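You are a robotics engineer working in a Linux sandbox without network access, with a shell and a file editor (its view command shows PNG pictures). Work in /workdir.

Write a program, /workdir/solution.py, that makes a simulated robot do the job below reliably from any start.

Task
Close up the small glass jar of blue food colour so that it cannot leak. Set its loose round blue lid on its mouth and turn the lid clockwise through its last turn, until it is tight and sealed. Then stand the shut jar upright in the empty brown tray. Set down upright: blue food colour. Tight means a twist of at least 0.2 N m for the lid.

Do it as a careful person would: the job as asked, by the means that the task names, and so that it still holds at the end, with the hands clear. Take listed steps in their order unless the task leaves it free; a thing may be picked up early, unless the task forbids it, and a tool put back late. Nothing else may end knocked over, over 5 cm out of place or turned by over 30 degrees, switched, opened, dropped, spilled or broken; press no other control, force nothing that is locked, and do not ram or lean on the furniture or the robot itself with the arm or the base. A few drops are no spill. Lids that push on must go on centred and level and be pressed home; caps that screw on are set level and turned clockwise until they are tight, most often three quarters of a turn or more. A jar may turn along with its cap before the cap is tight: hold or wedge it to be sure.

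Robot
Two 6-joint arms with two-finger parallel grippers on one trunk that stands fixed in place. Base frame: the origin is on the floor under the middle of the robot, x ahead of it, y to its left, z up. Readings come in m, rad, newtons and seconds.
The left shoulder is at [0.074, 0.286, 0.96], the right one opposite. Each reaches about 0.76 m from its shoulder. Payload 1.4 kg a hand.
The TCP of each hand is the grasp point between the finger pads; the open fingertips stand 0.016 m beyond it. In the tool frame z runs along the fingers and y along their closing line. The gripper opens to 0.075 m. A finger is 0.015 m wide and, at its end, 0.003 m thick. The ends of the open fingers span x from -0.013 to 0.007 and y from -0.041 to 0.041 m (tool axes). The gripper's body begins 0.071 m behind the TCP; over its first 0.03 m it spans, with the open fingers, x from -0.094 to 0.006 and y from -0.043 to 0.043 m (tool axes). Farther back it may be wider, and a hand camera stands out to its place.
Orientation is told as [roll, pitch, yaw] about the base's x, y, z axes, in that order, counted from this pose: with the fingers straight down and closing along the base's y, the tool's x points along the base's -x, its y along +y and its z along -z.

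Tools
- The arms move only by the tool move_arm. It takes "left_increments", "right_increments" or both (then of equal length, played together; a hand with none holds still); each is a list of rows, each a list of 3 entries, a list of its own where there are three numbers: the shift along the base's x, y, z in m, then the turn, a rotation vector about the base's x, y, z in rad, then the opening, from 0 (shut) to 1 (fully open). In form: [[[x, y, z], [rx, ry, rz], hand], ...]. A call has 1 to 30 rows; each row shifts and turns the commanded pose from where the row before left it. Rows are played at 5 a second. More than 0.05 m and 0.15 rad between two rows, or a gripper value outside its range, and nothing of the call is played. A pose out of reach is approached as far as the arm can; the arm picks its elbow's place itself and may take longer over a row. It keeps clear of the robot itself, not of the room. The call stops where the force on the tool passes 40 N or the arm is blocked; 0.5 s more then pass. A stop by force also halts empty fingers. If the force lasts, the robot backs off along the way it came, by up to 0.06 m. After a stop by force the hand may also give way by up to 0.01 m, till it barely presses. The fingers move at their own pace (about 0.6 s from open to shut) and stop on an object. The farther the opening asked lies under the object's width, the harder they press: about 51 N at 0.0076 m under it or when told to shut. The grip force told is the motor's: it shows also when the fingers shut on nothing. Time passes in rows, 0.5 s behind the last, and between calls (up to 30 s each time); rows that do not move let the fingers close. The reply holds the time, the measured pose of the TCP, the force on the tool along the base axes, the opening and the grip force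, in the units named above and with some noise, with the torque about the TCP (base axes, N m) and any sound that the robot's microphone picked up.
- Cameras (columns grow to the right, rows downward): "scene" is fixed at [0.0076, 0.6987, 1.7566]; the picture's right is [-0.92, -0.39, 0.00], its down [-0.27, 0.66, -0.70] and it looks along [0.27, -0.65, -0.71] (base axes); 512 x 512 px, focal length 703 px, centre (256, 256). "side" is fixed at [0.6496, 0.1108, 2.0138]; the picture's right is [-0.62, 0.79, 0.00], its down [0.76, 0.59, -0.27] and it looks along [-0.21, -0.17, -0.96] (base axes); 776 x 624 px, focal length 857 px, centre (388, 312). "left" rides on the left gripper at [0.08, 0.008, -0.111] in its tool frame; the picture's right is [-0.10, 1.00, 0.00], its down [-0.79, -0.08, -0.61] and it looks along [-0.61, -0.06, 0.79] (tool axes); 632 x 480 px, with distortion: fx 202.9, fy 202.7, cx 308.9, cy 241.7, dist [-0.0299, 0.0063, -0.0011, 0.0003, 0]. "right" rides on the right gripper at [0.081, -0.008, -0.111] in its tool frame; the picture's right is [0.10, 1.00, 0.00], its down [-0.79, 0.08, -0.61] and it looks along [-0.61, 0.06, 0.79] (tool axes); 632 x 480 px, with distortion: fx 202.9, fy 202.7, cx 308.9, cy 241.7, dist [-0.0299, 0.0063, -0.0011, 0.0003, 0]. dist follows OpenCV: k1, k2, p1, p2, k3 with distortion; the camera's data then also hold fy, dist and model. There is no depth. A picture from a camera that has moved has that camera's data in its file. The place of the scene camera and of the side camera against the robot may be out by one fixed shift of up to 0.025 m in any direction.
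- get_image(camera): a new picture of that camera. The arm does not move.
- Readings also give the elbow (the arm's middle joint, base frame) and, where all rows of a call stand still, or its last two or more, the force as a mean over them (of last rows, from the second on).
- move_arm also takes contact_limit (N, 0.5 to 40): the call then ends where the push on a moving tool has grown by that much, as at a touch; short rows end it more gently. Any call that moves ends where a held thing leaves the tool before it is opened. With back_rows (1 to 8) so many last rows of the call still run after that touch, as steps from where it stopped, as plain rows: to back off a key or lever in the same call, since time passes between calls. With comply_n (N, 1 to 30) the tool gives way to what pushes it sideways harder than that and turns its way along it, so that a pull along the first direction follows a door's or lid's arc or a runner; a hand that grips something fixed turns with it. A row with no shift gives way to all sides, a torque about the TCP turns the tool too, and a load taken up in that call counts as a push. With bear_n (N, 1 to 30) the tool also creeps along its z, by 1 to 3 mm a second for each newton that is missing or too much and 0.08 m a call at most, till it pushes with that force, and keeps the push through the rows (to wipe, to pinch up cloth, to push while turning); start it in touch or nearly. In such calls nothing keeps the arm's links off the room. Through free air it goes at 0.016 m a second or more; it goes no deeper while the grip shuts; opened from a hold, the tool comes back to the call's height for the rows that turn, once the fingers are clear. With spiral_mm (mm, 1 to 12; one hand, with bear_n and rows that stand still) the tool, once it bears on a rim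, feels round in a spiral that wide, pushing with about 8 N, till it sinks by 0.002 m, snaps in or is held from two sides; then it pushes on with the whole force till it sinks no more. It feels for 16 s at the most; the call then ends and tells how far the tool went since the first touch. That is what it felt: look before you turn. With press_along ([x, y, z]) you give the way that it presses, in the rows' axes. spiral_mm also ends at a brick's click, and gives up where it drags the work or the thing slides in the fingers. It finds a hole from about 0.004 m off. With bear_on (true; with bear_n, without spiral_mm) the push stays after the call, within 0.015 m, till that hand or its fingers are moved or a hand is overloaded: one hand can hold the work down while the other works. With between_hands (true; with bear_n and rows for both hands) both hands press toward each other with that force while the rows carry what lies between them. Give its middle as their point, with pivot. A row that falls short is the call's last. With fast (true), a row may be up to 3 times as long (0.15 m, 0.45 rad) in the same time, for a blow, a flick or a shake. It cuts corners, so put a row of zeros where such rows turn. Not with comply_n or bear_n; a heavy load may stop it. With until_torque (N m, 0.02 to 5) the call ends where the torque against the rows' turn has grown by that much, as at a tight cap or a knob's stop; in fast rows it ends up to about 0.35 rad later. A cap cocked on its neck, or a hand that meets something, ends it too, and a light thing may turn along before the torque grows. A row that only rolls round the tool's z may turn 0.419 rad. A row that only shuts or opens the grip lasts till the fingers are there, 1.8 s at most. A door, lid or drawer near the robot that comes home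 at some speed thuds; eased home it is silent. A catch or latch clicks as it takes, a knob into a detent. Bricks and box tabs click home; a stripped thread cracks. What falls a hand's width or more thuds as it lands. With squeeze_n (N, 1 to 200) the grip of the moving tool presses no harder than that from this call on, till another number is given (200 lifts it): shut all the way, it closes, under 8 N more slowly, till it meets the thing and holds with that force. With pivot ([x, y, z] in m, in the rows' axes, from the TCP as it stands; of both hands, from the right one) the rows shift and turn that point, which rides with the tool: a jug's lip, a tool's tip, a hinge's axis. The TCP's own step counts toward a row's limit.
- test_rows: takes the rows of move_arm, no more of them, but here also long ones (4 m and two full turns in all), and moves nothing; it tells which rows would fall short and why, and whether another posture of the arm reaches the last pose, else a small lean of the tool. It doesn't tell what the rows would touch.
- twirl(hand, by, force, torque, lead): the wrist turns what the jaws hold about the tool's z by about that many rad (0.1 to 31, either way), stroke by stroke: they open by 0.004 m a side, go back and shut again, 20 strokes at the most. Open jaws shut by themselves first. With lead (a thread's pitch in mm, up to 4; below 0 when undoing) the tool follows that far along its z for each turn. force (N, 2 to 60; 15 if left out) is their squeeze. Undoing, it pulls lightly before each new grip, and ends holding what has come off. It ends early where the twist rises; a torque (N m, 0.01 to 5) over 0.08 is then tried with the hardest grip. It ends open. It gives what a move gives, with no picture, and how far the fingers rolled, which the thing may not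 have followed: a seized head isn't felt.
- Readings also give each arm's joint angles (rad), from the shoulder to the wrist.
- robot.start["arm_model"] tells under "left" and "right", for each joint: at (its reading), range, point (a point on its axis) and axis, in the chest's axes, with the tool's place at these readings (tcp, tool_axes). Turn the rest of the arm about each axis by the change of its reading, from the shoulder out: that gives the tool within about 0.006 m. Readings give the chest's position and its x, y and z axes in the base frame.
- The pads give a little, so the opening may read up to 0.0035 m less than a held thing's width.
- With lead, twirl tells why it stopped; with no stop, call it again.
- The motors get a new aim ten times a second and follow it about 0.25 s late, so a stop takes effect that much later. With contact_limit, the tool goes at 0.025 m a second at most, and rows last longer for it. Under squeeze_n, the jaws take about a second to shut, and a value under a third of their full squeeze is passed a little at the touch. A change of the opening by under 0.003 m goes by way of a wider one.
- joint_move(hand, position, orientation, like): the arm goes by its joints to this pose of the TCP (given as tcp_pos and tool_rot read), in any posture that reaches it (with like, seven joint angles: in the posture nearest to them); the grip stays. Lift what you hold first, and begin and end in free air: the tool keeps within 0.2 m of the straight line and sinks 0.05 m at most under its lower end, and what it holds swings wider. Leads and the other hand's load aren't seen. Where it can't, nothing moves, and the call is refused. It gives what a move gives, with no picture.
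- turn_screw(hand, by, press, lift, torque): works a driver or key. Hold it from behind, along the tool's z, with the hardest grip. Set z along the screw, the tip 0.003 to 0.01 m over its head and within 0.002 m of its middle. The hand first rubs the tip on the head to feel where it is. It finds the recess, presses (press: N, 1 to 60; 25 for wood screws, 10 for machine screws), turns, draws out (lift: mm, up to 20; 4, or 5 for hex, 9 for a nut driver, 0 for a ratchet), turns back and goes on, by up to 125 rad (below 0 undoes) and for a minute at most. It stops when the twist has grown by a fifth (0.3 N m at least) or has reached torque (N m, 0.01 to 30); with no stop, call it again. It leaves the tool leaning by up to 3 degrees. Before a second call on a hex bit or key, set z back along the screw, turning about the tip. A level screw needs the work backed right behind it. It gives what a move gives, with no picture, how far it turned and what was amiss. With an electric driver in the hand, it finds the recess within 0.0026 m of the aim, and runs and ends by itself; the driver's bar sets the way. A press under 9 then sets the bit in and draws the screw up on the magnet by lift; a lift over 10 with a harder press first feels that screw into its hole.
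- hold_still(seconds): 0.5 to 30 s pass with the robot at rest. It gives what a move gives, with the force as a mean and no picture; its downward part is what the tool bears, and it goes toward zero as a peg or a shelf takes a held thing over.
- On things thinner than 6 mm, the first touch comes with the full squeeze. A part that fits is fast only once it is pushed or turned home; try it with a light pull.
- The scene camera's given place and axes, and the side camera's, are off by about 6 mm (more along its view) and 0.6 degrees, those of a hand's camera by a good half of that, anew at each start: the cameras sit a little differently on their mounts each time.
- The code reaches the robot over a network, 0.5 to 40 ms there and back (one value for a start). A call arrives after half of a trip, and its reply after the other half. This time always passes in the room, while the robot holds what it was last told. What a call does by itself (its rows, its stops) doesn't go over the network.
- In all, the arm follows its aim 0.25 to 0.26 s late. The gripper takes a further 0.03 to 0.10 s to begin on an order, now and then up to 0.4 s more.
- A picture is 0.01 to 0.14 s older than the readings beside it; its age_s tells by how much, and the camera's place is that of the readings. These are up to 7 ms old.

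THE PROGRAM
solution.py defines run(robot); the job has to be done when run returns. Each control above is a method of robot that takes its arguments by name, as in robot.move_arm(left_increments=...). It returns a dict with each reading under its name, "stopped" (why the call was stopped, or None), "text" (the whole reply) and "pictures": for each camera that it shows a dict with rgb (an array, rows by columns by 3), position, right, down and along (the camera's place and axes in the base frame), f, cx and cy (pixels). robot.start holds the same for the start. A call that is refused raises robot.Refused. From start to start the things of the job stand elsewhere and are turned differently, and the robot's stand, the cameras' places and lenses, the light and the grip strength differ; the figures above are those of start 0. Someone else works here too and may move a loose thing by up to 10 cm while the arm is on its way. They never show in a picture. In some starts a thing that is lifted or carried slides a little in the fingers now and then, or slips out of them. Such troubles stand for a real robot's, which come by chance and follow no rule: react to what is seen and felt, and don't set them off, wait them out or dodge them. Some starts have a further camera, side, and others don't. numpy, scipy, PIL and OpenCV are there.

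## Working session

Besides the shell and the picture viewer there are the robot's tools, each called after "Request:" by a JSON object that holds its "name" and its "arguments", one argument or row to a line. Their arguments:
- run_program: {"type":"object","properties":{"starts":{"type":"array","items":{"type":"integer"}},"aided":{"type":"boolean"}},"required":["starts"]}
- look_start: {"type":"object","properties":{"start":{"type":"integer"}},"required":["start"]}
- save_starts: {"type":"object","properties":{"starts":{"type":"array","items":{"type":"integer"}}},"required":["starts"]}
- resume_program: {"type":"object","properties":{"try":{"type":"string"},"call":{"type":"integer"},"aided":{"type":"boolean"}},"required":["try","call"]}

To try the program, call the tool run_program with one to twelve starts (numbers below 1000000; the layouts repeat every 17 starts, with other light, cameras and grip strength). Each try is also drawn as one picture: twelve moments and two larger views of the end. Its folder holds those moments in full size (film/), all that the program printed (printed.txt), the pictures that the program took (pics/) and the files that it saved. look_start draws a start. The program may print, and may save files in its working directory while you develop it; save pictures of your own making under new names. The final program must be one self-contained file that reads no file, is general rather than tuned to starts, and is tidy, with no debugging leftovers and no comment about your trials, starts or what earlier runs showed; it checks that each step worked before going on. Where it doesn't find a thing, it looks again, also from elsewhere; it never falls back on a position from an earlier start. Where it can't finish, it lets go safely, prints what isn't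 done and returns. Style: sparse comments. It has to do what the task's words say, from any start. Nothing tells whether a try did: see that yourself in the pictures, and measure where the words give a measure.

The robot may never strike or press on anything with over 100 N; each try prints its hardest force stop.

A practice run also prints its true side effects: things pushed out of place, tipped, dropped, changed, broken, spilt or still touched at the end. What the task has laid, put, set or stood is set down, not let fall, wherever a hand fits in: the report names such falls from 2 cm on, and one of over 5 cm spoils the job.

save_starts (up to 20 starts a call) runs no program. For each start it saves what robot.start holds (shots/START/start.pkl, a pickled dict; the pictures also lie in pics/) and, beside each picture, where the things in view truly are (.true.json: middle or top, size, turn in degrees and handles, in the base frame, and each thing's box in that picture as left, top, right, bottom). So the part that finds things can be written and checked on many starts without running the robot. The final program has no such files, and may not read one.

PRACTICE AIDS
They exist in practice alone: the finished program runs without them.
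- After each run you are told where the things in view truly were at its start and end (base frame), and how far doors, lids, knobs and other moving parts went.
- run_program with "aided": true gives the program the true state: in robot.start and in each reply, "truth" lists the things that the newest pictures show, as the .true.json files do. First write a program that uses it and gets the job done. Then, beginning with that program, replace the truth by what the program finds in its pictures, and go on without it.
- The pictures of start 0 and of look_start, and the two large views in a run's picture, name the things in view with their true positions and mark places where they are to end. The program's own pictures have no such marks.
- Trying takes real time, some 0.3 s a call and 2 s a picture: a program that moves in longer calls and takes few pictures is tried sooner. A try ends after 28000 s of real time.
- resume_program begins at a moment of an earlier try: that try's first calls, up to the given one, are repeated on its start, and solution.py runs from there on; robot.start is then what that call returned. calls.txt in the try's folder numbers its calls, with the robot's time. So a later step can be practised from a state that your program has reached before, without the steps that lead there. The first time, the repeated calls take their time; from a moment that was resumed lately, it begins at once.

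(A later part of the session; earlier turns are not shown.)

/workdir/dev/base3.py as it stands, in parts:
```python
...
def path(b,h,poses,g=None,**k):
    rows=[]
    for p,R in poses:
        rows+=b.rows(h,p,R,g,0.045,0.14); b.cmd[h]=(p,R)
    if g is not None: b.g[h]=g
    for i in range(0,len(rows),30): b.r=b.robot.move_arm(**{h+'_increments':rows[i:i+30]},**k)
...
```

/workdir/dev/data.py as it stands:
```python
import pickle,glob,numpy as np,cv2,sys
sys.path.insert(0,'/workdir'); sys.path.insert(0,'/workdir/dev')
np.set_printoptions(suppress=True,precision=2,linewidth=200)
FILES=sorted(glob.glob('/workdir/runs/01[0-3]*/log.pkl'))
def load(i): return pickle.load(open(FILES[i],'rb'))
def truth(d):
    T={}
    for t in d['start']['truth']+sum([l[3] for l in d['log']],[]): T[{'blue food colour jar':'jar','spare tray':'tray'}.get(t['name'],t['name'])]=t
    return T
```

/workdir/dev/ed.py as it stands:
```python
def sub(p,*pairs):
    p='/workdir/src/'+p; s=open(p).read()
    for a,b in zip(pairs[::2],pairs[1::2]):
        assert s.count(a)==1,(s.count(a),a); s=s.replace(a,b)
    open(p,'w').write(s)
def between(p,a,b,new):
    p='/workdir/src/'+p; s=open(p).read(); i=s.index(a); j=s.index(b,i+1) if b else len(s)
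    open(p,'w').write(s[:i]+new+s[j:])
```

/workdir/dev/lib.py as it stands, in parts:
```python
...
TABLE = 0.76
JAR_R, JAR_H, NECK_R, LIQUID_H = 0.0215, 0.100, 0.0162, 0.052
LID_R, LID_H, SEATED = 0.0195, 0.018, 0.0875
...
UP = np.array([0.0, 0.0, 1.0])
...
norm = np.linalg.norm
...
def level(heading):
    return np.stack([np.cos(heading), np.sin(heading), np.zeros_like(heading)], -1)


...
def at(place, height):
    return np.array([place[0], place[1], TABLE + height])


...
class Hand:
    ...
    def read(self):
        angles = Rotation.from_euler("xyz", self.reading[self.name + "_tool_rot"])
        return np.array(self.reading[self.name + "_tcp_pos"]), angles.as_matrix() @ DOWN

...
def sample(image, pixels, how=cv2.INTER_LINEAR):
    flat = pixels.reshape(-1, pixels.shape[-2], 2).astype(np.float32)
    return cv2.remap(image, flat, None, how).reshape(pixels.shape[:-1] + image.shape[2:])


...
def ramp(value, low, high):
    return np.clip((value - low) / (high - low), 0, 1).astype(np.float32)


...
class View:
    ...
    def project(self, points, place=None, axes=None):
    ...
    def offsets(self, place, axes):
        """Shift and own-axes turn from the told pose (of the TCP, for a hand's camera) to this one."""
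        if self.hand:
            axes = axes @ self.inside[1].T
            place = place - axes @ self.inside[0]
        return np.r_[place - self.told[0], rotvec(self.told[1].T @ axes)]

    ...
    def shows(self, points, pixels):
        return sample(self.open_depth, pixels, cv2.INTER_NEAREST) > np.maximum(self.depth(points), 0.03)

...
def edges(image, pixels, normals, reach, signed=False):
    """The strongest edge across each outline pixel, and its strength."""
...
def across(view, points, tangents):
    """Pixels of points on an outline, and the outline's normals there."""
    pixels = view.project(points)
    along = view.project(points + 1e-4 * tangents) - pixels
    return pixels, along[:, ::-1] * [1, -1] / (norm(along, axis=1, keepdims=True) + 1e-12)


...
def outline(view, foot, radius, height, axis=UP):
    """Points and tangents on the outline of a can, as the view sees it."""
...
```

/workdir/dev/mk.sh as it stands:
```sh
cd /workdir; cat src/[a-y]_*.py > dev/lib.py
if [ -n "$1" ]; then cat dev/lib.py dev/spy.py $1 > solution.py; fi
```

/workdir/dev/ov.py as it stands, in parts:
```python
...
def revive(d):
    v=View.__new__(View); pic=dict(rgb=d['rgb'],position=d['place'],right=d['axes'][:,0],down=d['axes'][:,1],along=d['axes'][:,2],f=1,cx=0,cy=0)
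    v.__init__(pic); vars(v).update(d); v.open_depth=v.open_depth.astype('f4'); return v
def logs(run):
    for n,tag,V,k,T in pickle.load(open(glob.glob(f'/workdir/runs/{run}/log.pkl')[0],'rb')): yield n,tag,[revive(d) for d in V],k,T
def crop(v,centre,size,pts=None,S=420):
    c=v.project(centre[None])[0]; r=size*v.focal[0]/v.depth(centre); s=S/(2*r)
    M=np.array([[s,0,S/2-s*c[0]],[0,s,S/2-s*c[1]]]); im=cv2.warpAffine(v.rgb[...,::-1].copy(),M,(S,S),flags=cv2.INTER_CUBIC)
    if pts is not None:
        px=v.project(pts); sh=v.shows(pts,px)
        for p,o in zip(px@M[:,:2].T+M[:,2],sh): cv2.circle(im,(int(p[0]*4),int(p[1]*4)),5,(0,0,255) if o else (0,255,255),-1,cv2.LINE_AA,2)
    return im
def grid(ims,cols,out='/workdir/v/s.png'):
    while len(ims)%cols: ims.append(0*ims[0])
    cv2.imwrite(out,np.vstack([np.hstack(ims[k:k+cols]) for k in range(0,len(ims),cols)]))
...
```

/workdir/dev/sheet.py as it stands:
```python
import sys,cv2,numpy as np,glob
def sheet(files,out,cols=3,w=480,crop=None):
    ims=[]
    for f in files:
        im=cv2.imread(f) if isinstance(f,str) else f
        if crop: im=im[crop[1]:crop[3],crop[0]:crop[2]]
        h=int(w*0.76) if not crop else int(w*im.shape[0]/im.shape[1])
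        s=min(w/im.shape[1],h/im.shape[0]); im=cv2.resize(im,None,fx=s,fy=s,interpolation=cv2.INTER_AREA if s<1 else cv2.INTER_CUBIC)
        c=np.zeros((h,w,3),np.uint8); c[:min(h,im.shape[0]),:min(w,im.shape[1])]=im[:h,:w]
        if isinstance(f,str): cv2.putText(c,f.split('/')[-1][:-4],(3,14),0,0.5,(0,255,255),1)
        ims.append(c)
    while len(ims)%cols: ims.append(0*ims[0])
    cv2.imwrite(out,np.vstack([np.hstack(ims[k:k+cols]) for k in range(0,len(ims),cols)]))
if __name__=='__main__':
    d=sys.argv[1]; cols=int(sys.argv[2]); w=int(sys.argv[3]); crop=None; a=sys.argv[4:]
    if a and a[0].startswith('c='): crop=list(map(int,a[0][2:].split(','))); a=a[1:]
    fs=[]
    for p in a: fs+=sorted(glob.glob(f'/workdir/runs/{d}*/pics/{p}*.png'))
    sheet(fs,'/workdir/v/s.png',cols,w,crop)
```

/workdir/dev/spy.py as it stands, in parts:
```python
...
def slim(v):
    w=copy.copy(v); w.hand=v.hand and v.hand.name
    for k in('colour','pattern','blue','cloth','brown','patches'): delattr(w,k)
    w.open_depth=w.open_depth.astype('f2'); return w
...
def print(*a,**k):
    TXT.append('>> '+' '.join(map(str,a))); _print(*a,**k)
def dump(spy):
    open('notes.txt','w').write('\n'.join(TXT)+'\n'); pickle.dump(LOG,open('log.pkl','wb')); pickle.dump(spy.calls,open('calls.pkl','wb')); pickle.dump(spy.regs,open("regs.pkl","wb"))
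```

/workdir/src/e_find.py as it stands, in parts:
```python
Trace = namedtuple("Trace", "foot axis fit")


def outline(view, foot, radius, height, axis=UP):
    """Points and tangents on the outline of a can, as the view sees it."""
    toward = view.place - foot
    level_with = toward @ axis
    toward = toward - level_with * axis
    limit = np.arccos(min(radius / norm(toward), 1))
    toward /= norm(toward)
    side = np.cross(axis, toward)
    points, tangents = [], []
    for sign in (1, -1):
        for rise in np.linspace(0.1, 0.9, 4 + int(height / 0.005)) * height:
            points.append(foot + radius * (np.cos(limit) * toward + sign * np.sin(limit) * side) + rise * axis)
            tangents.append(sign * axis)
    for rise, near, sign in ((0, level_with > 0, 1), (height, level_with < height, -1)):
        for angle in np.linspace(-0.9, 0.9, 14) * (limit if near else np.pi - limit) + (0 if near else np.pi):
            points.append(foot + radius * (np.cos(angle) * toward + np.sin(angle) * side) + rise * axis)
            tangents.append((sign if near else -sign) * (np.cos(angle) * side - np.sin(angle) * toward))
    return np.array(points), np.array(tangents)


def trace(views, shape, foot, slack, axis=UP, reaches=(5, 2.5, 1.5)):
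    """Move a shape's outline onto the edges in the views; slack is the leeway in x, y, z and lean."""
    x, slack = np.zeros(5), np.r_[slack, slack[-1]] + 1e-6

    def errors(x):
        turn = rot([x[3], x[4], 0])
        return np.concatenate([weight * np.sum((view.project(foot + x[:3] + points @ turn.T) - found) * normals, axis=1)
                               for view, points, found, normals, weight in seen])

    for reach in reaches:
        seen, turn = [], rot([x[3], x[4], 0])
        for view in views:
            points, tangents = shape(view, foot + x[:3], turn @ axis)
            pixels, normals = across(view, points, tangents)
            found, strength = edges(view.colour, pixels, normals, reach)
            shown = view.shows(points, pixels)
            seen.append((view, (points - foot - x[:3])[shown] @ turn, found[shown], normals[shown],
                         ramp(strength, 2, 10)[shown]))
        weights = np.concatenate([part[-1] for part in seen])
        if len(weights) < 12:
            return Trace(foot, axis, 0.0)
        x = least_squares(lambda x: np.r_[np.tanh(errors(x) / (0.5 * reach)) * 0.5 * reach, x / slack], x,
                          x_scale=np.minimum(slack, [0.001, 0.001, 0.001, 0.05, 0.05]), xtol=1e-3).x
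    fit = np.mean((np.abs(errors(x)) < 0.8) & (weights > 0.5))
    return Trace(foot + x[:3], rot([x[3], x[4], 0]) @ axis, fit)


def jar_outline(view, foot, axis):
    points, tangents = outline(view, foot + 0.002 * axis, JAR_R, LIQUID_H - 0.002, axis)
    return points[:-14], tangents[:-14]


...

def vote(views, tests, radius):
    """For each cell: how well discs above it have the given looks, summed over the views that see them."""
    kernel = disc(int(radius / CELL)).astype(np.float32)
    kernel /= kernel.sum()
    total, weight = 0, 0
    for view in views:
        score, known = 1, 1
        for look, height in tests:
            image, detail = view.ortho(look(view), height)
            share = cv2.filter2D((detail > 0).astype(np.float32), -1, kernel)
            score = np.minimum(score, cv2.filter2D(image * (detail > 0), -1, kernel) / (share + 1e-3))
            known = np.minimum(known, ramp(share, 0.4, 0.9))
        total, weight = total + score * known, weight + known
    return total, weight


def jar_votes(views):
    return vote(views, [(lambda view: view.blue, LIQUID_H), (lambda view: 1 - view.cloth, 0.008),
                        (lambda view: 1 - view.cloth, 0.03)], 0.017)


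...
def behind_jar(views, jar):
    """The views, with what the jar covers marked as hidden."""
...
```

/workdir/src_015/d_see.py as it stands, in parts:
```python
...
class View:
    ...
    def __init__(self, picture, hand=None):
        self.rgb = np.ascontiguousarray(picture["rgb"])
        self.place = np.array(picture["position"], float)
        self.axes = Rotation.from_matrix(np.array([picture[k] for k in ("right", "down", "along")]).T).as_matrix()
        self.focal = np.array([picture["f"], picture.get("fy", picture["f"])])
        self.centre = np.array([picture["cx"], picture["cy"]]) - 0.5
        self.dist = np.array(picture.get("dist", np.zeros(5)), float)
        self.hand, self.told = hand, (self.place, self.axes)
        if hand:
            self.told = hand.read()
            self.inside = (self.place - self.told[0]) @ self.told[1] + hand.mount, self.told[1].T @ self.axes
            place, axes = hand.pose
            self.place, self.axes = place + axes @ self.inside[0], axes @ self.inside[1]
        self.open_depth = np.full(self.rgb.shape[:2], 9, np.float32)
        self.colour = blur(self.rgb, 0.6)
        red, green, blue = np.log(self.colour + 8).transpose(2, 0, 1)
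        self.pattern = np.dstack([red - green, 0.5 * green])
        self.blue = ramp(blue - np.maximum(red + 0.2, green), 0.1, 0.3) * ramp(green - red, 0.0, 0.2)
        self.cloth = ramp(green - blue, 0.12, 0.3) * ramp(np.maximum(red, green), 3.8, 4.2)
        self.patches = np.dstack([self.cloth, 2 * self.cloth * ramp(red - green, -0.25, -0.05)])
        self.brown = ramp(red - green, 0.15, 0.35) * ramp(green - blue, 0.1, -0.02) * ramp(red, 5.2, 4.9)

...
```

View /workdir/v/s.png

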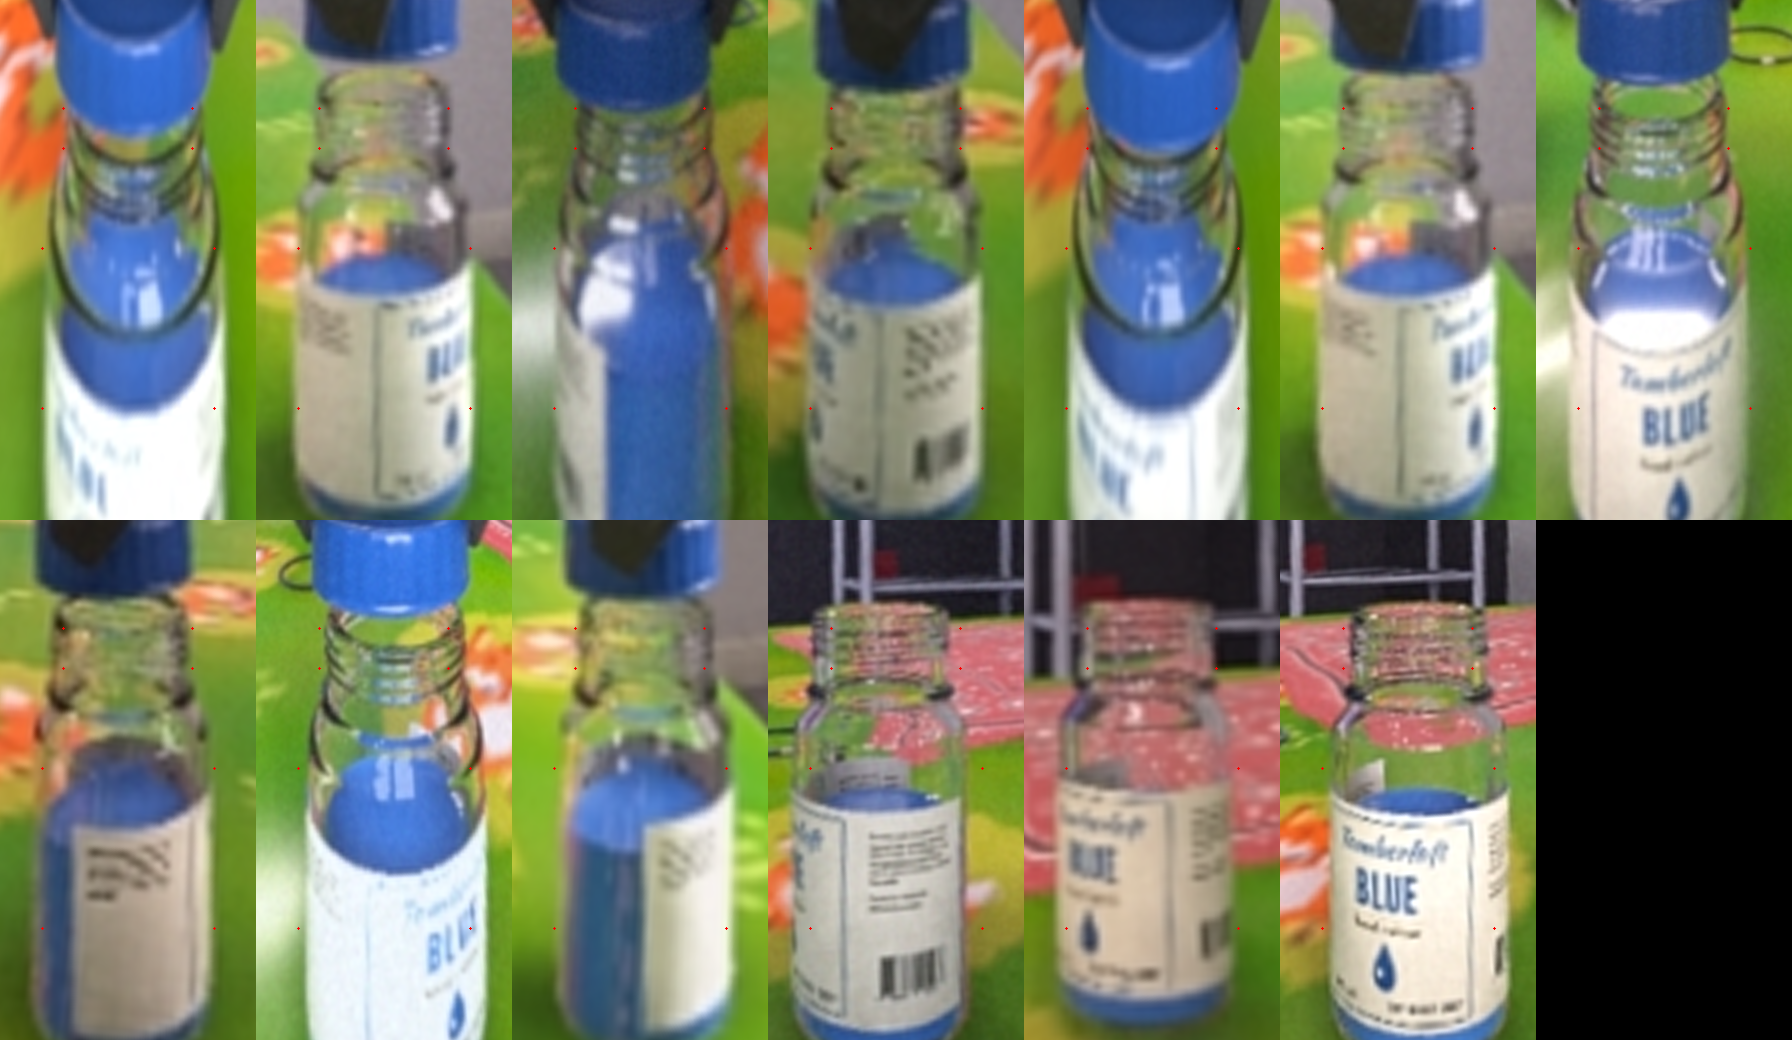

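```bash
cd /workdir; cat > dev/cal2.py <<'E'
from ov import *
import os
runs=[os.path.basename(r) for p in sys.argv[1:] for r in sorted(glob.glob(f'/workdir/runs/{p}*'))]
S=[]
for ri,run in enumerate(runs):
    c=0
    for n,tag,V,k,T in logs(run):
        for v in V:
            if not v.hand or not hasattr(v,'quality'): continue
            if T['jar']['tilt']<0.5 and T['jar']['centre'][2]==0.81 and c<14: S.append((ri,v,'jar',at(T['jar']['centre'],0))); c+=1
            if 'lid' in T and T['lid']['tilt']<1 and c<14 and (T['lid']['centre'][2]==0.769): S.append((ri,v,'lid',at(T['lid']['centre'],0)))
            elif 'lid' in T and T['lid']['tilt']<1 and c<14: S.append((ri,v,'lid',np.array(T['lid']['centre'])-0.009*UP))
S=[s for s in S if norm(s[1].place-s[3])<0.3]
print(len(S))
def model(v,name,foot,p):
    p=p/1e3
    if name=='jar':
        a=outline(v,foot+0.008*UP,JAR_R+p[0],0.046); b=outline(v,foot+(0.002+p[2])*UP,JAR_R+p[1],0.05); c=outline(v,foot+0.081*UP,NECK_R+p[8],0.016)
        return [np.vstack([a[i][:-28],b[i][-28:-14],c[i][:-28]]) for i in(0,1)]
    a=outline(v,foot,LID_R+p[3],LID_H); b=outline(v,foot+p[5]*UP,LID_R+p[4],LID_H); c=outline(v,foot,LID_R+p[6],LID_H+p[7])
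    return [np.vstack([a[i][:-28],b[i][-28:-14],c[i][-14:]]) for i in(0,1)]
x=np.zeros(9+2*len(runs))
for reach in(8,5,2.5,2):
    obs=[]
    for ri,v,name,foot in S:
        P,Tn=model(v,name,foot+np.r_[x[9+2*ri:11+2*ri],0]/1e3,x[:9]); px,nr=across(v,P,Tn); f,st=edges(v.colour,px,nr,reach); obs.append((f,nr,ramp(st,2,10)*v.shows(P,px)))
    def err(x): return np.concatenate([w*np.sum((v.project(model(v,name,foot+np.r_[x[9+2*ri:11+2*ri],0]/1e3,x[:9])[0])-f)*nr,axis=1) for (ri,v,name,foot),(f,nr,w) in zip(S,obs)]+[x[:9]*0.3])
    x=least_squares(err,x,loss='cauchy',f_scale=reach/3,max_nfev=8).x
    print('jar side %.2f botR %.2f botz %.2f | lid side %.2f botR %.2f botz %.2f topR %.2f topz %.2f | neck %.2f'%tuple(x[:9]))
print(x[9:].reshape(-1,2).T)
E
OMP_NUM_THREADS=1 python3 dev/cal2.py 016 017
```

```text
123
jar side 0.10 botR -0.53 botz 5.70 | lid side -0.54 botR 0.13 botz 0.54 topR -1.29 topz -0.44 | neck 0.91
jar side 0.25 botR 0.57 botz 7.80 | lid side -0.53 botR 0.24 botz 0.70 topR -1.34 topz -0.21 | neck 0.95
jar side 0.32 botR 0.63 botz 8.01 | lid side -0.47 botR 0.07 botz 0.70 topR -1.31 topz -0.16 | neck 0.93
jar side 0.33 botR 0.65 botz 8.08 | lid side -0.44 botR 0.01 botz 0.68 topR -1.26 topz -0.17 | neck 0.92
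[[ 1.  -0.1  0.9  0.1 -2.6  1.  -1.1  3.3 -0.1  2.2]
 [-1.1 -1.2 -1.6  2.   3.3 -0.4 -3.2 -2.  -3.2  2.1]]
```

```bash
cd /workdir; cat > dev/a.py <<'E'
from data import *
for run in('017_start0','017_start1','017_start6','017_start5'):
    R=pickle.load(open(f'/workdir/runs/{run}/regs.pkl','rb')); print(run); last={}
    for h,n,q,s,t,qu,w in sorted(R,key=lambda r:r[0]):
        if h in last and np.abs(q-last[h]).max()<0.3: continue
        last[h]=q; print(' ',h[0],n,np.degrees(q).round(),(s*1e3).round(1),np.degrees(t).round(1),qu[0],int(qu[1]),w)
E
python3 dev/a.py | head -48
```

```text
017_start0
  l 56 [-42. -51.  63. -51.  11.  16.] [ 1.   3.9 -3.7] [-0.7  1.  -3.1] 22 19 0.0
  l 74 [-47. -42.  40. -34.   0.   3.] [ 0.9  2.7 -4. ] [-0.5  0.9 -2.9] 23 22 0.0
  r 26 [ 18. -38.  28.  -9.  20.  49.] [ 0.8 -3.   0.1] [ 1.7 -0.6 -0.5] 25 23 0.0
  r 43 [ 16. -48.  46. -14.  -2.   0.] [ 0.5 -2.9 -2.8] [ 2.2  0.9 -0.1] 31 27 0.0
  r 87 [ 11. -63.  71. -31. -19. -34.] [ 0.9 -3.3 -3.6] [1.4 2.  0. ] 35 33 0
  r 124 [  11.  -35.   33.   11.  -28. -114.] [ 1.  -1.5 -1.4] [-1.7  2.4  0.3] 23 23 0
  r 147 [ 15. -70.  83. -44.  -5. -12.] [ 3.  -5.5 -0.4] [ 1.2  1.8 -0.1] 17 17 0
  r 281 [ -5. -92.  88.  -4.  -8. -44.] [ 1.5 -3.9 -0.8] [ 0.7  2.  -0.5] 21 21 0
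  r 303 [ 14. -71.  86. -48.  -8. -15.] [ 1.9 -3.1 -1.5] [ 1.7  1.7 -0. ] 36 34 0
  r 332 [ -6. -89.  84.  -2.  -8. -44.] [-0.2 -1.7 -1.4] [ 0.9  1.9 -0.4] 22 20 0
  r 354 [ 13. -69.  84. -45.  -9. -15.] [ 1.2 -3.1 -2. ] [ 1.7  1.6 -0. ] 36 33 0
  r 383 [ -6. -88.  83.   1.  -8. -44.] [-0.5 -2.  -2.2] [ 1.   1.8 -0.4] 20 20 0
  r 411 [ 13. -69.  82. -43.  -9. -14.] [ 1.2 -3.2 -1.8] [ 1.7  1.5 -0. ] 34 32 0
017_start1
  l 37 [  4. -88.  83.  -1.   5.  39.] [1.5 2.9 0.6] [1.  0.2 0.8] 24 22 0.0
  l 67 [-23. -89. 112. -50.   8.  15.] [ 0.8  6.  -0.8] [-0.1  0.8  0.8] 27 25 0.0
  l 126 [  3. -88.  84.  -2.   5.  37.] [0.3 3.6 0.4] [0.9 0.1 0.8] 25 23 0.0
  r 26 [ 44. -41.  34. -19.   1.  -1.] [-0.9 -4.5 -4.2] [-1.4  1.1  2.1] 31 26 0.0
  r 31 [ 44. -63.  95. -81.   2.  -1.] [-1.  -3.9 -4.7] [-1.3  1.2  1.6] 29 21 0.0
  r 43 [ 23. -36.  28. -28.   2.  -1.] [-0.6 -3.  -3.5] [-1.5  1.   1.8] 45 42 0.0
  r 48 [ 23. -41.  57. -53.   2.  -1.] [-0.6 -3.9 -4. ] [-1.5  1.2  2. ] 35 31 0.0
  r 58 [ 44. -50.  55. -42.   2.  -1.] [-1.  -3.6 -5.1] [-1.4  1.3  1.8] 34 31 0.0
  r 115 [ 44. -42.  35. -20.   2.  -1.] [-0.7 -4.  -4.2] [-1.2  1.2  2. ] 32 26 0
  r 120 [ 44. -63.  95. -80.   2.  -1.] [-1.6 -3.3 -4.5] [-1.4  1.2  1.6] 28 23 0
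  r 133 [ 44. -42.  36. -20.   2.  -1.] [-1.  -3.8 -4. ] [-1.2  1.2  2. ] 33 28 0
  r 138 [ 44. -63.  94. -80.   2.  -1.] [-0.5 -3.9 -4.8] [-1.2  1.2  1.7] 30 25 0
  r 151 [ 44. -42.  35. -20.   2.  -1.] [-0.7 -4.1 -4.3] [-1.3  1.2  2. ] 32 25 0
  r 156 [ 44. -63.  95. -81.   2.  -1.] [-0.8 -3.9 -4.6] [-1.2  1.2  1.7] 31 23 0
017_start6
  l 53 [-29. -57.  69. -38.  17.  31.] [ 0.2  3.2 -5.9] [ 0.3  3.1 -2.2] 24 24 0.0
  l 115 [-45. -35.  27. -26. -17. -21.] [ 2.   4.4 -8.1] [-1.8  1.9 -0.5] 40 40 0.0
  l 184 [-41. -38.  32. -31.   2.   1.] [ 0.9  4.8 -9.4] [-1.   2.8 -1.4] 32 31 0
  r 26 [ 11. -42.  40. -33.  -2.  -0.] [-1.8 -2.8  1. ] [ 0.9 -0.2  0.4] 45 39 0.0
  r 31 [ 11. -40.  55. -51.  -1.  -0.] [-1.2 -2.9  1.1] [ 0.9 -0.2  0.4] 36 36 0.0
  r 66 [ 25. -64.  70. -39.  -0.   0.] [-1.5 -1.5  0.7] [ 1.  -0.3  0.2] 50 44 0
  r 74 [ 25. -50.  50. -25.  -1.  -0.] [-1.7 -1.8  0.8] [ 1.  -0.2  0.3] 51 43 0
  r 79 [ 25. -68. 102. -82.  -1.  -0.] [-0.7 -1.7  1.8] [ 0.9 -0.3  0.3] 32 29 0
  r 128 [ 20. -55.  61. -27. -17. -34.] [-0.8 -2.9  0. ] [1.3 0.5 0.3] 30 25 0
  r 165 [  19.  -28.   19.   11.  -30. -101.] [-2.1 -2.7 -1.5] [0.3 1.5 0.1] 21 18 0
  r 174 [ 22. -70.  64. -14.  -3.  -7.] [-1.6 -2.2  1.8] [ 1.1 -0.2  0.3] 45 40 0
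  r 177 [ 29. -43.  32. -17. -10. -17.] [-1.  -2.5  0.1] [1.3 0.2 0.3] 41 34 0
  r 197 [ 21. -58.  66. -33. -13. -23.] [-0.9 -2.7  0.3] [1.3 0.3 0.3] 39 33 0
  r 320 [ 17. -41.  31.  11. -23. -97.] [-1.6 -2.1 -1.6] [0.4 1.5 0.2] 29 25 0
017_start5
  l 43 [  4. -89.  84.  -1.   5.  38.] [1.5 3.7 1.3] [1.3 0.5 0.1] 22 21 0.0
  l 76 [-11. -37.  32. -30.  -2.  -1.] [ 1.7  5.5 -1.9] [0.2 1.4 0.1] 38 35 0.0
  l 111 [  3. -90.  84.  -2.   6.  37.] [1.4 3.7 1.6] [1.3 0.5 0. ] 21 20 0.0
```

```bash
cd /workdir; cat > dev/e.py <<'E'
from ed import *
between('e_find.py','def outline(','def trace(','''def outline(view, foot, axis, walls, arcs):
    """Points and tangents on a round thing's outline: walls (radius, from, to) and arcs (radius, height, is a top)."""
    toward = view.place - foot
    rise = toward @ axis
    toward = toward - rise * axis
    away = norm(toward)
    toward, side = toward / away, np.cross(axis, toward) / away
    points, tangents = [], []
    for (radius, low, high), sign in itertools.product(walls, (1, -1)):
        angle = sign * np.arccos(min(radius / away, 1))
        for height in np.linspace(low, high, 4 + int((high - low) / 0.004)):
            points.append(foot + radius * (np.cos(angle) * toward + np.sin(angle) * side) + height * axis)
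            tangents.append(sign * axis)
    for radius, height, top in arcs:
        limit, near = np.arccos(min(radius / away, 1)), (rise < height) == top
        for angle in np.linspace(-0.85, 0.85, 12) * (limit if near else np.pi - limit) + (0 if near else np.pi):
            points.append(foot + radius * (np.cos(angle) * toward + np.sin(angle) * side) + height * axis)
            tangents.append((1 if near != top else -1) * (np.cos(angle) * side - np.sin(angle) * toward))
    return np.array(points), np.array(tangents)


def seek(views, shape, foot, offsets, axis=UP):
    """The foot, moved by the offset that puts the shape's outline best on edges."""
    total = -20 * norm(offsets, axis=1)
    for view in views:
        points, tangents = outline(view, foot, axis, *shape)
        normals, moved = across(view, points, tangents)[1], points + offsets[:, None]
        pixels = view.project(moved)
        contrast = norm(sample(view.colour, pixels + 1.3 * normals) - sample(view.colour, pixels - 1.3 * normals), axis=-1)
        solid = 1 - sample(view.cloth, pixels - 2.5 * normals)
        total = total + np.where(view.shows(moved, pixels), ramp(contrast, 8, 45) * solid, 0.3).sum(axis=1)
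    return foot + offsets[total.argmax()]


def square(reach, step=0.0015):
    steps = np.arange(-reach, reach + 1e-6, step)
    return np.array([[x, y, 0] for x in steps for y in steps])


''')
sub('e_find.py',"points, tangents = shape(view, foot + x[:3], turn @ axis)","points, tangents = outline(view, foot + x[:3], turn @ axis, *shape)",
"reaches=(5, 2.5, 1.5)","reaches=(3.5, 2, 1.5)",
'''Trace = namedtuple("Trace", "foot axis fit")
''','''Trace = namedtuple("Trace", "foot axis fit")
Shape = namedtuple("Shape", "walls arcs")
JAR = Shape([(0.0218, 0.012, 0.05)], [(0.0205, 0.003, False), (0.022, 0.01, False), (0.022, 0.053, False)])
LID = Shape([(0.0191, 0.002, 0.015)], [(0.0195, 0.0007, False), (0.0183, 0.0178, True)])
OPEN_JAR = Shape(JAR.walls + [(0.0171, 0.082, 0.096)], JAR.arcs)
SHUT_JAR = Shape(JAR.walls + [(radius, low + SEATED, high + SEATED) for radius, low, high in LID.walls],
                 JAR.arcs + [(radius, height + SEATED, top) for radius, height, top in LID.arcs])
''')
between('e_find.py','def jar_outline(','def vote(','''def share(view, image, foot, axis, rings):
    """The mean of an image on the near side of rings (radius, height) round an axis; None if they are hidden."""
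    toward = view.place - foot
    around = level(np.arctan2(toward[1], toward[0]) + np.linspace(-1, 1, 9))
    points = foot + np.vstack([radius * around + height * axis for radius, height in rings])
    pixels = view.project(points)
    shown = view.shows(points, pixels)
    return sample(image, pixels[None])[0, shown].mean() if shown.mean() > 0.5 else None


def likeness(views, name, foot, axis=UP):
    """How well the colours at this place suit the jar or the lid, in a typical view; None if no view shows it."""
    if name == "jar":
        body_rings = [(JAR_R, height) for height in (0.01, 0.02, 0.03, 0.04)]
        blue_rings = [(0.02, 0.005), (0.02, 0.007)], [(0.008, LIQUID_H), (-0.008, LIQUID_H)]
    else:
        blue_rings = [(0.018, 0.005), (0.018, 0.012)], [(0.012, LID_H), (-0.012, LID_H)]
        body_rings = sum(blue_rings, [])
    scores = []
    for view in views:
        cloth = share(view, view.cloth, foot, axis, body_rings)
        if cloth is not None:
            blue = max(share(view, view.blue, foot, axis, rings) or 0 for rings in blue_rings)
            scores.append(min(1 - 2 * cloth, 2 * blue))
    return float(np.median(scores)) if scores else None


''')
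E
python3 dev/e.py; sed -i 's/^SHAPES = .*/SHAPES = {"jar": JAR, "lid": LID}/' src/g_job.py; sh dev/mk.sh
cat > dev/cal3.py <<'E'
exec(open('/workdir/dev/cal2.py').read().split('def model')[0])
v,foot=S[0][1],S[0][3]
for sh in(JAR,LID):
    P,Tn=outline(v,foot,UP,*sh); px,nr=across(v,P,Tn); print('outward',(np.sum((px-px.mean(0))*nr,1)>0).astype(int))
def shape(name,p):
    p=p/1e3
    if name=='jar': return Shape([(0.0218+p[0],0.012,0.05),(0.0171+p[11],0.082,0.096)],[(0.0205+p[1],0.003+p[2],False),(0.022+p[3],0.01+p[4],False),(0.022+p[3],0.053+p[5],False)])
    return Shape([(0.0191+p[6],0.002,0.015)],[(0.0195+p[7],0.0007+p[8],False),(0.0183+p[9],0.0178+p[10],True)])
N=12; x=np.zeros(N+2*len(runs)); x[N:]=np.array([[ 1,-0.1,0.9,0.1,-2.6,1,-1.1,3.3,-0.1,2.2],[-1.1,-1.2,-1.6,2,3.3,-0.4,-3.2,-2,-3.2,2.1]]).T.ravel()[:2*len(runs)]
def M(ri,v,name,foot,x): return outline(v,foot+np.r_[x[N+2*ri:N+2+2*ri],0]/1e3,UP,*shape(name,x[:N]))
for reach in(3,2,1.5):
    obs=[]
    for s in S:
        v=s[1]; P,Tn=M(*s,x); px,nr=across(v,P,Tn); f,st=edges(v.colour,px,nr,reach); obs.append((f,nr,ramp(st,2,10)*v.shows(P,px)))
    def err(x): return np.concatenate([w*np.sum((s[1].project(M(*s,x)[0])-f)*nr,axis=1) for s,(f,nr,w) in zip(S,obs)]+[x[:N]*0.5])
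    x=least_squares(err,x,loss='cauchy',f_scale=reach/3,max_nfev=5).x
    print('jar side %.2f footR %.2f footz %.2f labR %.2f lab0 %.2f lab1 %.2f | lid side %.2f botR %.2f botz %.2f topR %.2f topz %.2f | neck %.2f'%tuple(x[:N]))
print(x[N:].reshape(-1,2).T); pickle.dump(dict(zip(runs,x[N:].reshape(-1,2))),open('/tmp/gauge.pkl','wb'))
E
OMP_NUM_THREADS=1 python3 dev/cal3.py 016 017
```

```text
123
outward [0 0 0 0 0 0 0 0 0 0 0 0 0 0 0 0 0 0 0 0 0 0 0 0 0 0 0 0 0 0 0 0 0 0 0 0 0 0 0 0 0 0 0 0 0 0 0 0 0 0 0 0 0 0 1 1 1 1 0 0 0 0]
outward [0 0 0 0 0 0 0 0 0 0 0 0 0 0 0 0 0 0 0 0 0 0 0 0 0 0 0 0 0 0 0 0 0 0 0 0 0 0]
jar side 0.01 footR 0.21 footz 0.90 labR 0.10 lab0 0.04 lab1 0.02 | lid side -0.07 botR 0.04 botz 0.04 topR -0.11 topz 0.09 | neck 0.03
jar side 0.03 footR 0.44 footz 1.15 labR 0.21 lab0 0.22 lab1 0.04 | lid side -0.04 botR 0.03 botz 0.05 topR -0.10 topz 0.10 | neck 0.03
jar side 0.05 footR 0.58 footz 1.27 labR 0.24 lab0 0.26 lab1 0.00 | lid side -0.03 botR -0.02 botz 0.00 topR -0.04 topz 0.07 | neck 0.04
[[ 1.1  0.6  0.9  0.  -2.7  1.  -1.3  3.3  0.1  2. ]
 [-1.  -0.7 -1.7  1.9  3.2 -0.5 -3.2 -2.  -3.   2.2]]
```

```bash
cd /workdir; cat > dev/e.py <<'E'
from ed import *
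sub('e_find.py',"pixels - 2.5 * normals","pixels + 2.5 * normals","[(0.0205, 0.003, False), (0.022, 0.01, False), (0.022, 0.053, False)]","[(0.021, 0.0042, False), (0.0222, 0.0102, False), (0.0222, 0.053, False)]")
E
python3 dev/e.py; sh dev/mk.sh
cat > dev/t7.py <<'E'
from ov import *
import os
G=pickle.load(open('/tmp/gauge.pkl','rb')); rng=np.random.default_rng(0)
runs=[os.path.basename(r) for p in sys.argv[1:] for r in sorted(glob.glob(f'/workdir/runs/{p}*'))]
pos={'jar':[],'lid':[]}; neg={'jar':[],'lid':[]}
for run in runs:
    g=np.r_[G.get(run,[0,0]),0]/1e3; c=0
    for n,tag,V,k,T in logs(run):
        if tag=='sight' and len(V)!=2 or c>12: continue
        for name,sh in(('jar',JAR),('lid',LID)):
            t=T.get(name)
            if not t or t['tilt']>1 or t['centre'][2]!=(0.81 if name=='jar' else 0.769): continue
            foot=at(t['centre'],0)+g; W=V if name=='jar' else behind_jar(V,at(T['jar']['centre'],0)+g)
            if likeness(W,name,foot) is None: continue
            f=trace(W,sh,seek(W,sh,foot+np.r_[rng.normal(0,.004,2),0],square(.012)),[.003,.003,0,0]); l=likeness(W,name,f.foot); c+=1
            e=(f.foot-foot)[:2]*1e3; pos[name].append((*e,f.fit,l or 0))
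            if norm(e)>2 or f.fit<.55 or (l or 0)<.45: print(run,n,tag,name,len(V),e,'%.2f %.2f'%(f.fit,l or 0),'d%.2f'%norm(V[0].place-foot))
            for _ in range(4):
                p=foot+level(rng.uniform(0,6.3))*rng.uniform(.025,.1)
                f=trace(W,sh,seek(W,sh,p,square(.012)),[.003,.003,0,0]); l=likeness(W,name,f.foot)
                if l is not None and norm(f.foot-foot)>.006:
                    neg[name].append((f.fit,l))
                    if f.fit>.5 and l>.3: print('   NEG',run,n,name,len(V),(f.foot-foot)[:2]*1e3,'%.2f %.2f'%(f.fit,l))
np.set_printoptions(precision=2)
for k in pos: a=np.array(pos[k]); b=np.array(neg[k]); print(k,len(a),'rms',a[:,:2].std(0),'fit,like 5%',np.percentile(a[:,2:],5,axis=0),'neg',len(b),np.percentile(b,[90,99],axis=0))
E
OMP_NUM_THREADS=1 python3 dev/t7.py 016 017
```

```text
   NEG 016_start0 55 jar 2 [13.   4.3] 0.51 0.57
017_start0 31 confirm jar jar 1 [ 10.6 -13.3] 0.56 0.88 d0.19
   NEG 017_start0 68 jar 2 [11.  2.] 0.54 0.66
   NEG 017_start0 387 jar 3 [ 8.1 -1.3] 0.54 0.56
017_start1 22 lid_on jar 3 [ 0.1 -2.2] 0.71 -0.28 d1.23
   NEG 017_start1 48 lid 1 [22.1 10. ] 0.53 0.38
017_start1 101 confirm jar jar 1 [2.7 4.1] 0.68 0.04 d0.29
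   NEG 017_start1 109 jar 3 [-4.1  4.5] 0.53 0.51
017_start3 22 lid_on jar 3 [1.  1.4] 0.72 -0.40 d0.86
017_start3 31 confirm jar jar 1 [-1.3 -3.8] 0.60 0.55 d0.26
   NEG 017_start3 31 jar 1 [-15.7 -36.7] 0.56 0.48
   NEG 017_start3 31 lid 1 [13.1 23. ] 0.66 0.59
017_start3 39 lid_on jar 3 [0.6 1.1] 0.65 -0.18 d0.26
017_start3 48 confirm jar jar 1 [-2.7 -4.4] 0.60 0.59 d0.26
   NEG 017_start3 48 jar 1 [36.1 76.3] 0.52 0.90
   NEG 017_start3 48 lid 1 [13.  22.6] 0.56 0.66
017_start3 56 lid_on jar 3 [0.8 1. ] 0.70 -0.25 d0.26
017_start4 22 lid_on jar 3 [-2.8  2.3] 0.57 0.69 d0.88
017_start4 48 confirm jar jar 1 [7.  1.7] 0.68 0.98 d0.22
   NEG 017_start4 56 jar 3 [6.3 2.1] 0.64 0.97
   NEG 017_start4 65 jar 1 [10.6  2.3] 0.56 0.93
017_start5 22 lid_on jar 3 [0.1 2.9] 0.64 -0.10 d0.95
   NEG 017_start5 31 jar 1 [21.9 78.6] 0.52 0.97
017_start5 31 confirm lid jar 1 [-0.8 -2.9] 0.69 0.56 d0.30
017_start5 96 lid_on jar 3 [-0.6  2.6] 0.81 0.76 d0.69
017_start5 105 confirm jar jar 1 [0.6 2.1] 0.76 0.84 d0.33
   NEG 017_start5 105 jar 1 [21.9 55.7] 0.60 1.00
017_start5 123 lid_on jar 3 [0.9 2.9] 0.73 0.84 d0.33
   NEG 017_start5 123 lid 3 [15.5  7.1] 0.58 0.50
017_start5 132 confirm jar jar 1 [0.7 2.5] 0.69 0.83 d0.32
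   NEG 017_start5 132 jar 1 [31.  67.9] 0.56 1.00
   NEG 017_start5 132 jar 1 [31.5 69.1] 0.58 1.00
017_start6 22 lid_on jar 3 [-0.2  2.9] 0.66 0.27 d0.94
017_start6 31 confirm jar jar 1 [-5.   3.4] 0.70 0.79 d0.19
   NEG 017_start6 66 jar 1 [-1.7  7. ] 0.61 0.50
017_start6 180 lid_on jar 3 [-0.8 -0.3] 0.54 -0.10 d0.22
   NEG 017_start7 22 jar 3 [-3.   8.2] 0.60 0.34
jar 63 rms [1.86 2.25] fit,like 5% [ 0.57 -0.17] neg 240 [[0.54 0.33]
 [0.64 1.  ]]
lid 46 rms [0.53 0.31] fit,like 5% [0.86 0.98] neg 162 [[ 0.58 -0.01]
 [ 0.7   0.54]]
```

```bash
cd /workdir; cat > dev/a.py <<'E'
from ov import *
G=pickle.load(open('/tmp/gauge.pkl','rb')); ims=[]
for run,N in(('017_start0',31),('017_start1',22),('017_start1',101),('017_start3',22),('017_start3',31),('017_start4',48),('017_start5',105),('017_start6',31),('017_start6',180)):
    for n,tag,V,k,T in logs(run):
        if n==N:
            foot=at(T['jar']['centre'],0)+np.r_[G[run],0]/1e3
            for v in V:
                if likeness([v],'jar',foot) is None: continue
                im=crop(v,foot+0.035*UP,0.06,outline(v,foot,UP,*JAR)[0][::2],300); cv2.putText(im,'%s %d %s %.2f'%(run[9:],n,v.hand,likeness([v],'jar',foot)),(3,14),0,.5,(255,255,255),1); ims.append(im)
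            break
grid(ims,6)
E
python3 dev/a.py
```

```text
(no output)
```

View /workdir/v/s.png

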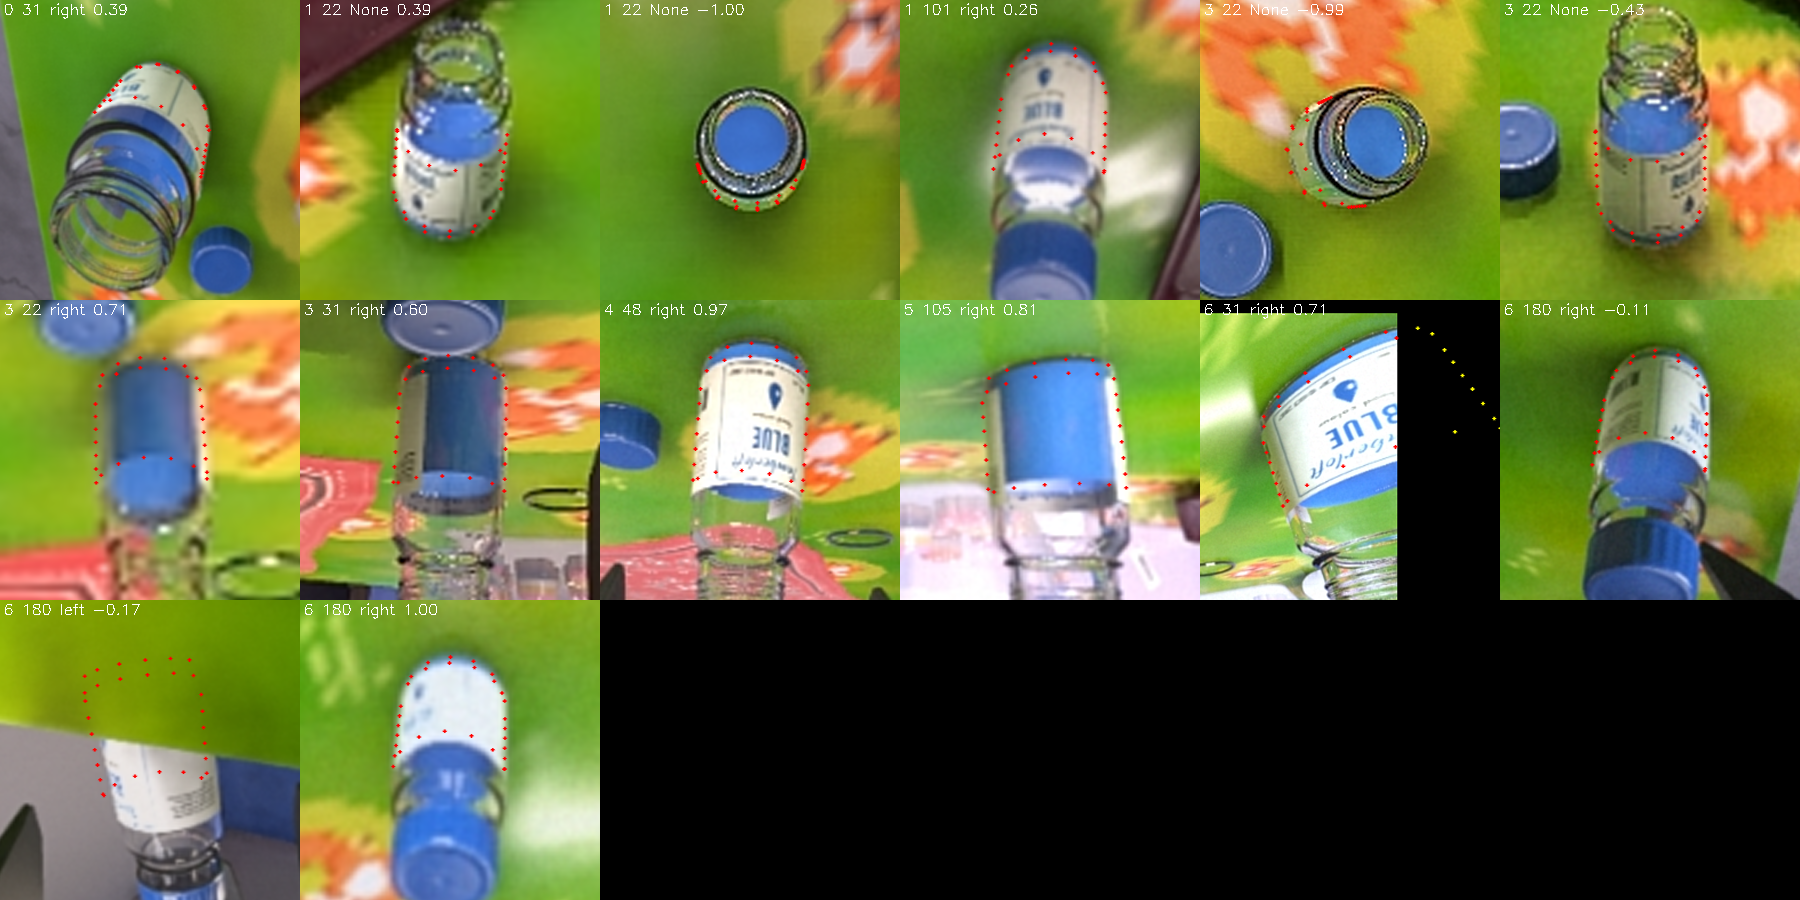

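```bash
cd /workdir; cat > dev/e.py <<'E'
from ed import *
sub('e_find.py',"(0.0222, 0.053, False)","(0.0222, 0.06, False)","(0.0218, 0.012, 0.05)","(0.0218, 0.012, 0.056)",
"solid = 1 - sample(view.cloth, pixels + 2.5 * normals)","solid = sample(view.solid, pixels + 2.5 * normals)",
'''        cloth = share(view, view.cloth, foot, axis, body_rings)
        if cloth is not None:''','''        solid = share(view, view.solid, foot, axis, body_rings)
        if solid is not None and view.place[2] - foot[2] < 4 * norm((view.place - foot)[:2]) + (name == "lid") * 9:''',
"min(1 - 2 * cloth, 2 * blue)","min(2 * solid - 1, 2 * blue)",
"(lambda view: 1 - view.cloth, 0.008),","(lambda view: view.solid, 0.008),","(lambda view: 1 - view.cloth, 0.03)","(lambda view: view.solid, 0.03)")
sub('d_see.py',"        self.patches = np.dstack([self.cloth, 2","        self.solid = ramp(green - blue, 0.55, 0.3)\n        self.patches = np.dstack([self.cloth, 2",
"np.full(self.rgb.shape[:2], 9, np.float32)","np.full(self.rgb.shape[:2], 9 * (self.place[2] > TABLE + 0.015), np.float32)")
E
python3 dev/e.py; sed -i "s/for k in('colour','pattern'/for k in('solid','colour','pattern'/" dev/spy.py; sed -i "s/v.open_depth=v.open_depth.astype('f4')/v.open_depth=v.open_depth.astype('f4')*(v.place[2]>TABLE+0.015)/" dev/ov.py; sh dev/mk.sh
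sed -i 's/0.053+p\[5\]/0.06+p[5]/; s/0.0205+p\[1\],0.003+p\[2\]/0.021+p[1],0.0042+p[2]/; /outward/d; /^for sh in/d' dev/cal3.py; OMP_NUM_THREADS=1 python3 dev/cal3.py 016 017 | tail -3;  OMP_NUM_THREADS=1 python3 dev/t7.py 016 017
```

```text
jar side 0.05 footR 0.06 footz 0.09 labR 0.14 lab0 0.13 lab1 -1.81 | lid side -0.02 botR 0.04 botz -0.01 topR -0.09 topz 0.06 | neck 0.04
[[ 1.1  0.7  1.   0.2 -2.8  1.1 -1.4  3.3  0.2  2.2]
 [-1.  -0.6 -1.7  2.   3.2 -0.3 -3.2 -2.  -3.   2.1]]
   NEG 016_start0 55 jar 2 [23.4  9.3] 0.58 0.44
   NEG 017_start0 68 jar 2 [ 3.8 -4.9] 0.55 0.77
   NEG 017_start0 68 jar 2 [10.8  2.1] 0.52 0.76
017_start1 22 lid_on jar 3 [ 0.  -2.1] 0.74 0.80 d1.23
   NEG 017_start1 48 lid 1 [22.1  9.8] 0.58 0.42
017_start1 101 confirm jar jar 1 [-0.7 -0. ] 0.86 0.30 d0.29
   NEG 017_start3 31 jar 1 [-15.9 -37.1] 0.53 0.62
   NEG 017_start3 31 lid 1 [13.1 22.9] 0.72 0.60
   NEG 017_start3 48 jar 1 [ 50.9 103.4] 0.52 0.66
   NEG 017_start3 48 lid 1 [12.6 22.9] 0.72 0.67
017_start4 22 lid_on jar 3 [-2.   0.6] 0.74 0.98 d0.88
   NEG 017_start4 56 jar 3 [6.1 2.2] 0.63 1.00
   NEG 017_start4 65 jar 1 [10.3  2. ] 0.59 0.95
017_start5 22 lid_on jar 3 [2.4 2.6] 0.70 0.55 d0.95
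   NEG 017_start5 31 jar 1 [22.7 81.7] 0.52 1.00
017_start5 96 lid_on jar 3 [-0.7  2.9] 0.86 1.00 d0.69
   NEG 017_start5 96 jar 3 [-4.5 -4.4] 0.57 0.89
017_start5 105 confirm jar jar 1 [-1.5 -2.3] 0.61 0.99 d0.33
   NEG 017_start5 105 jar 1 [16.  41.5] 0.59 1.00
017_start5 123 lid_on jar 3 [1.1 3.2] 0.83 1.00 d0.33
   NEG 017_start5 123 lid 3 [15.7  6.8] 0.56 0.50
017_start5 132 confirm jar jar 1 [0.5 2. ] 0.70 0.99 d0.32
017_start6 22 lid_on jar 3 [-0.1  2.7] 0.64 0.71 d0.94
017_start6 31 confirm jar jar 1 [-6.2  0.3] 0.63 0.89 d0.19
   NEG 017_start6 66 jar 1 [-7.2 -4.7] 0.52 0.43
   NEG 017_start6 66 jar 1 [-0.9  7.5] 0.70 0.59
   NEG 017_start7 22 jar 3 [-2.1  6.9] 0.62 0.84
   NEG 017_start7 91 jar 3 [15.9 10.1] 0.56 0.71
   NEG 017_start7 160 jar 3 [-10.3  -3.9] 0.61 0.46
jar 63 rms [0.99 1.  ] fit,like 5% [0.67 0.73] neg 237 [[0.55 0.37]
 [0.65 1.  ]]
lid 46 rms [0.52 0.29] fit,like 5% [0.85 1.  ] neg 160 [[0.59 0.  ]
 [0.72 0.54]]
```

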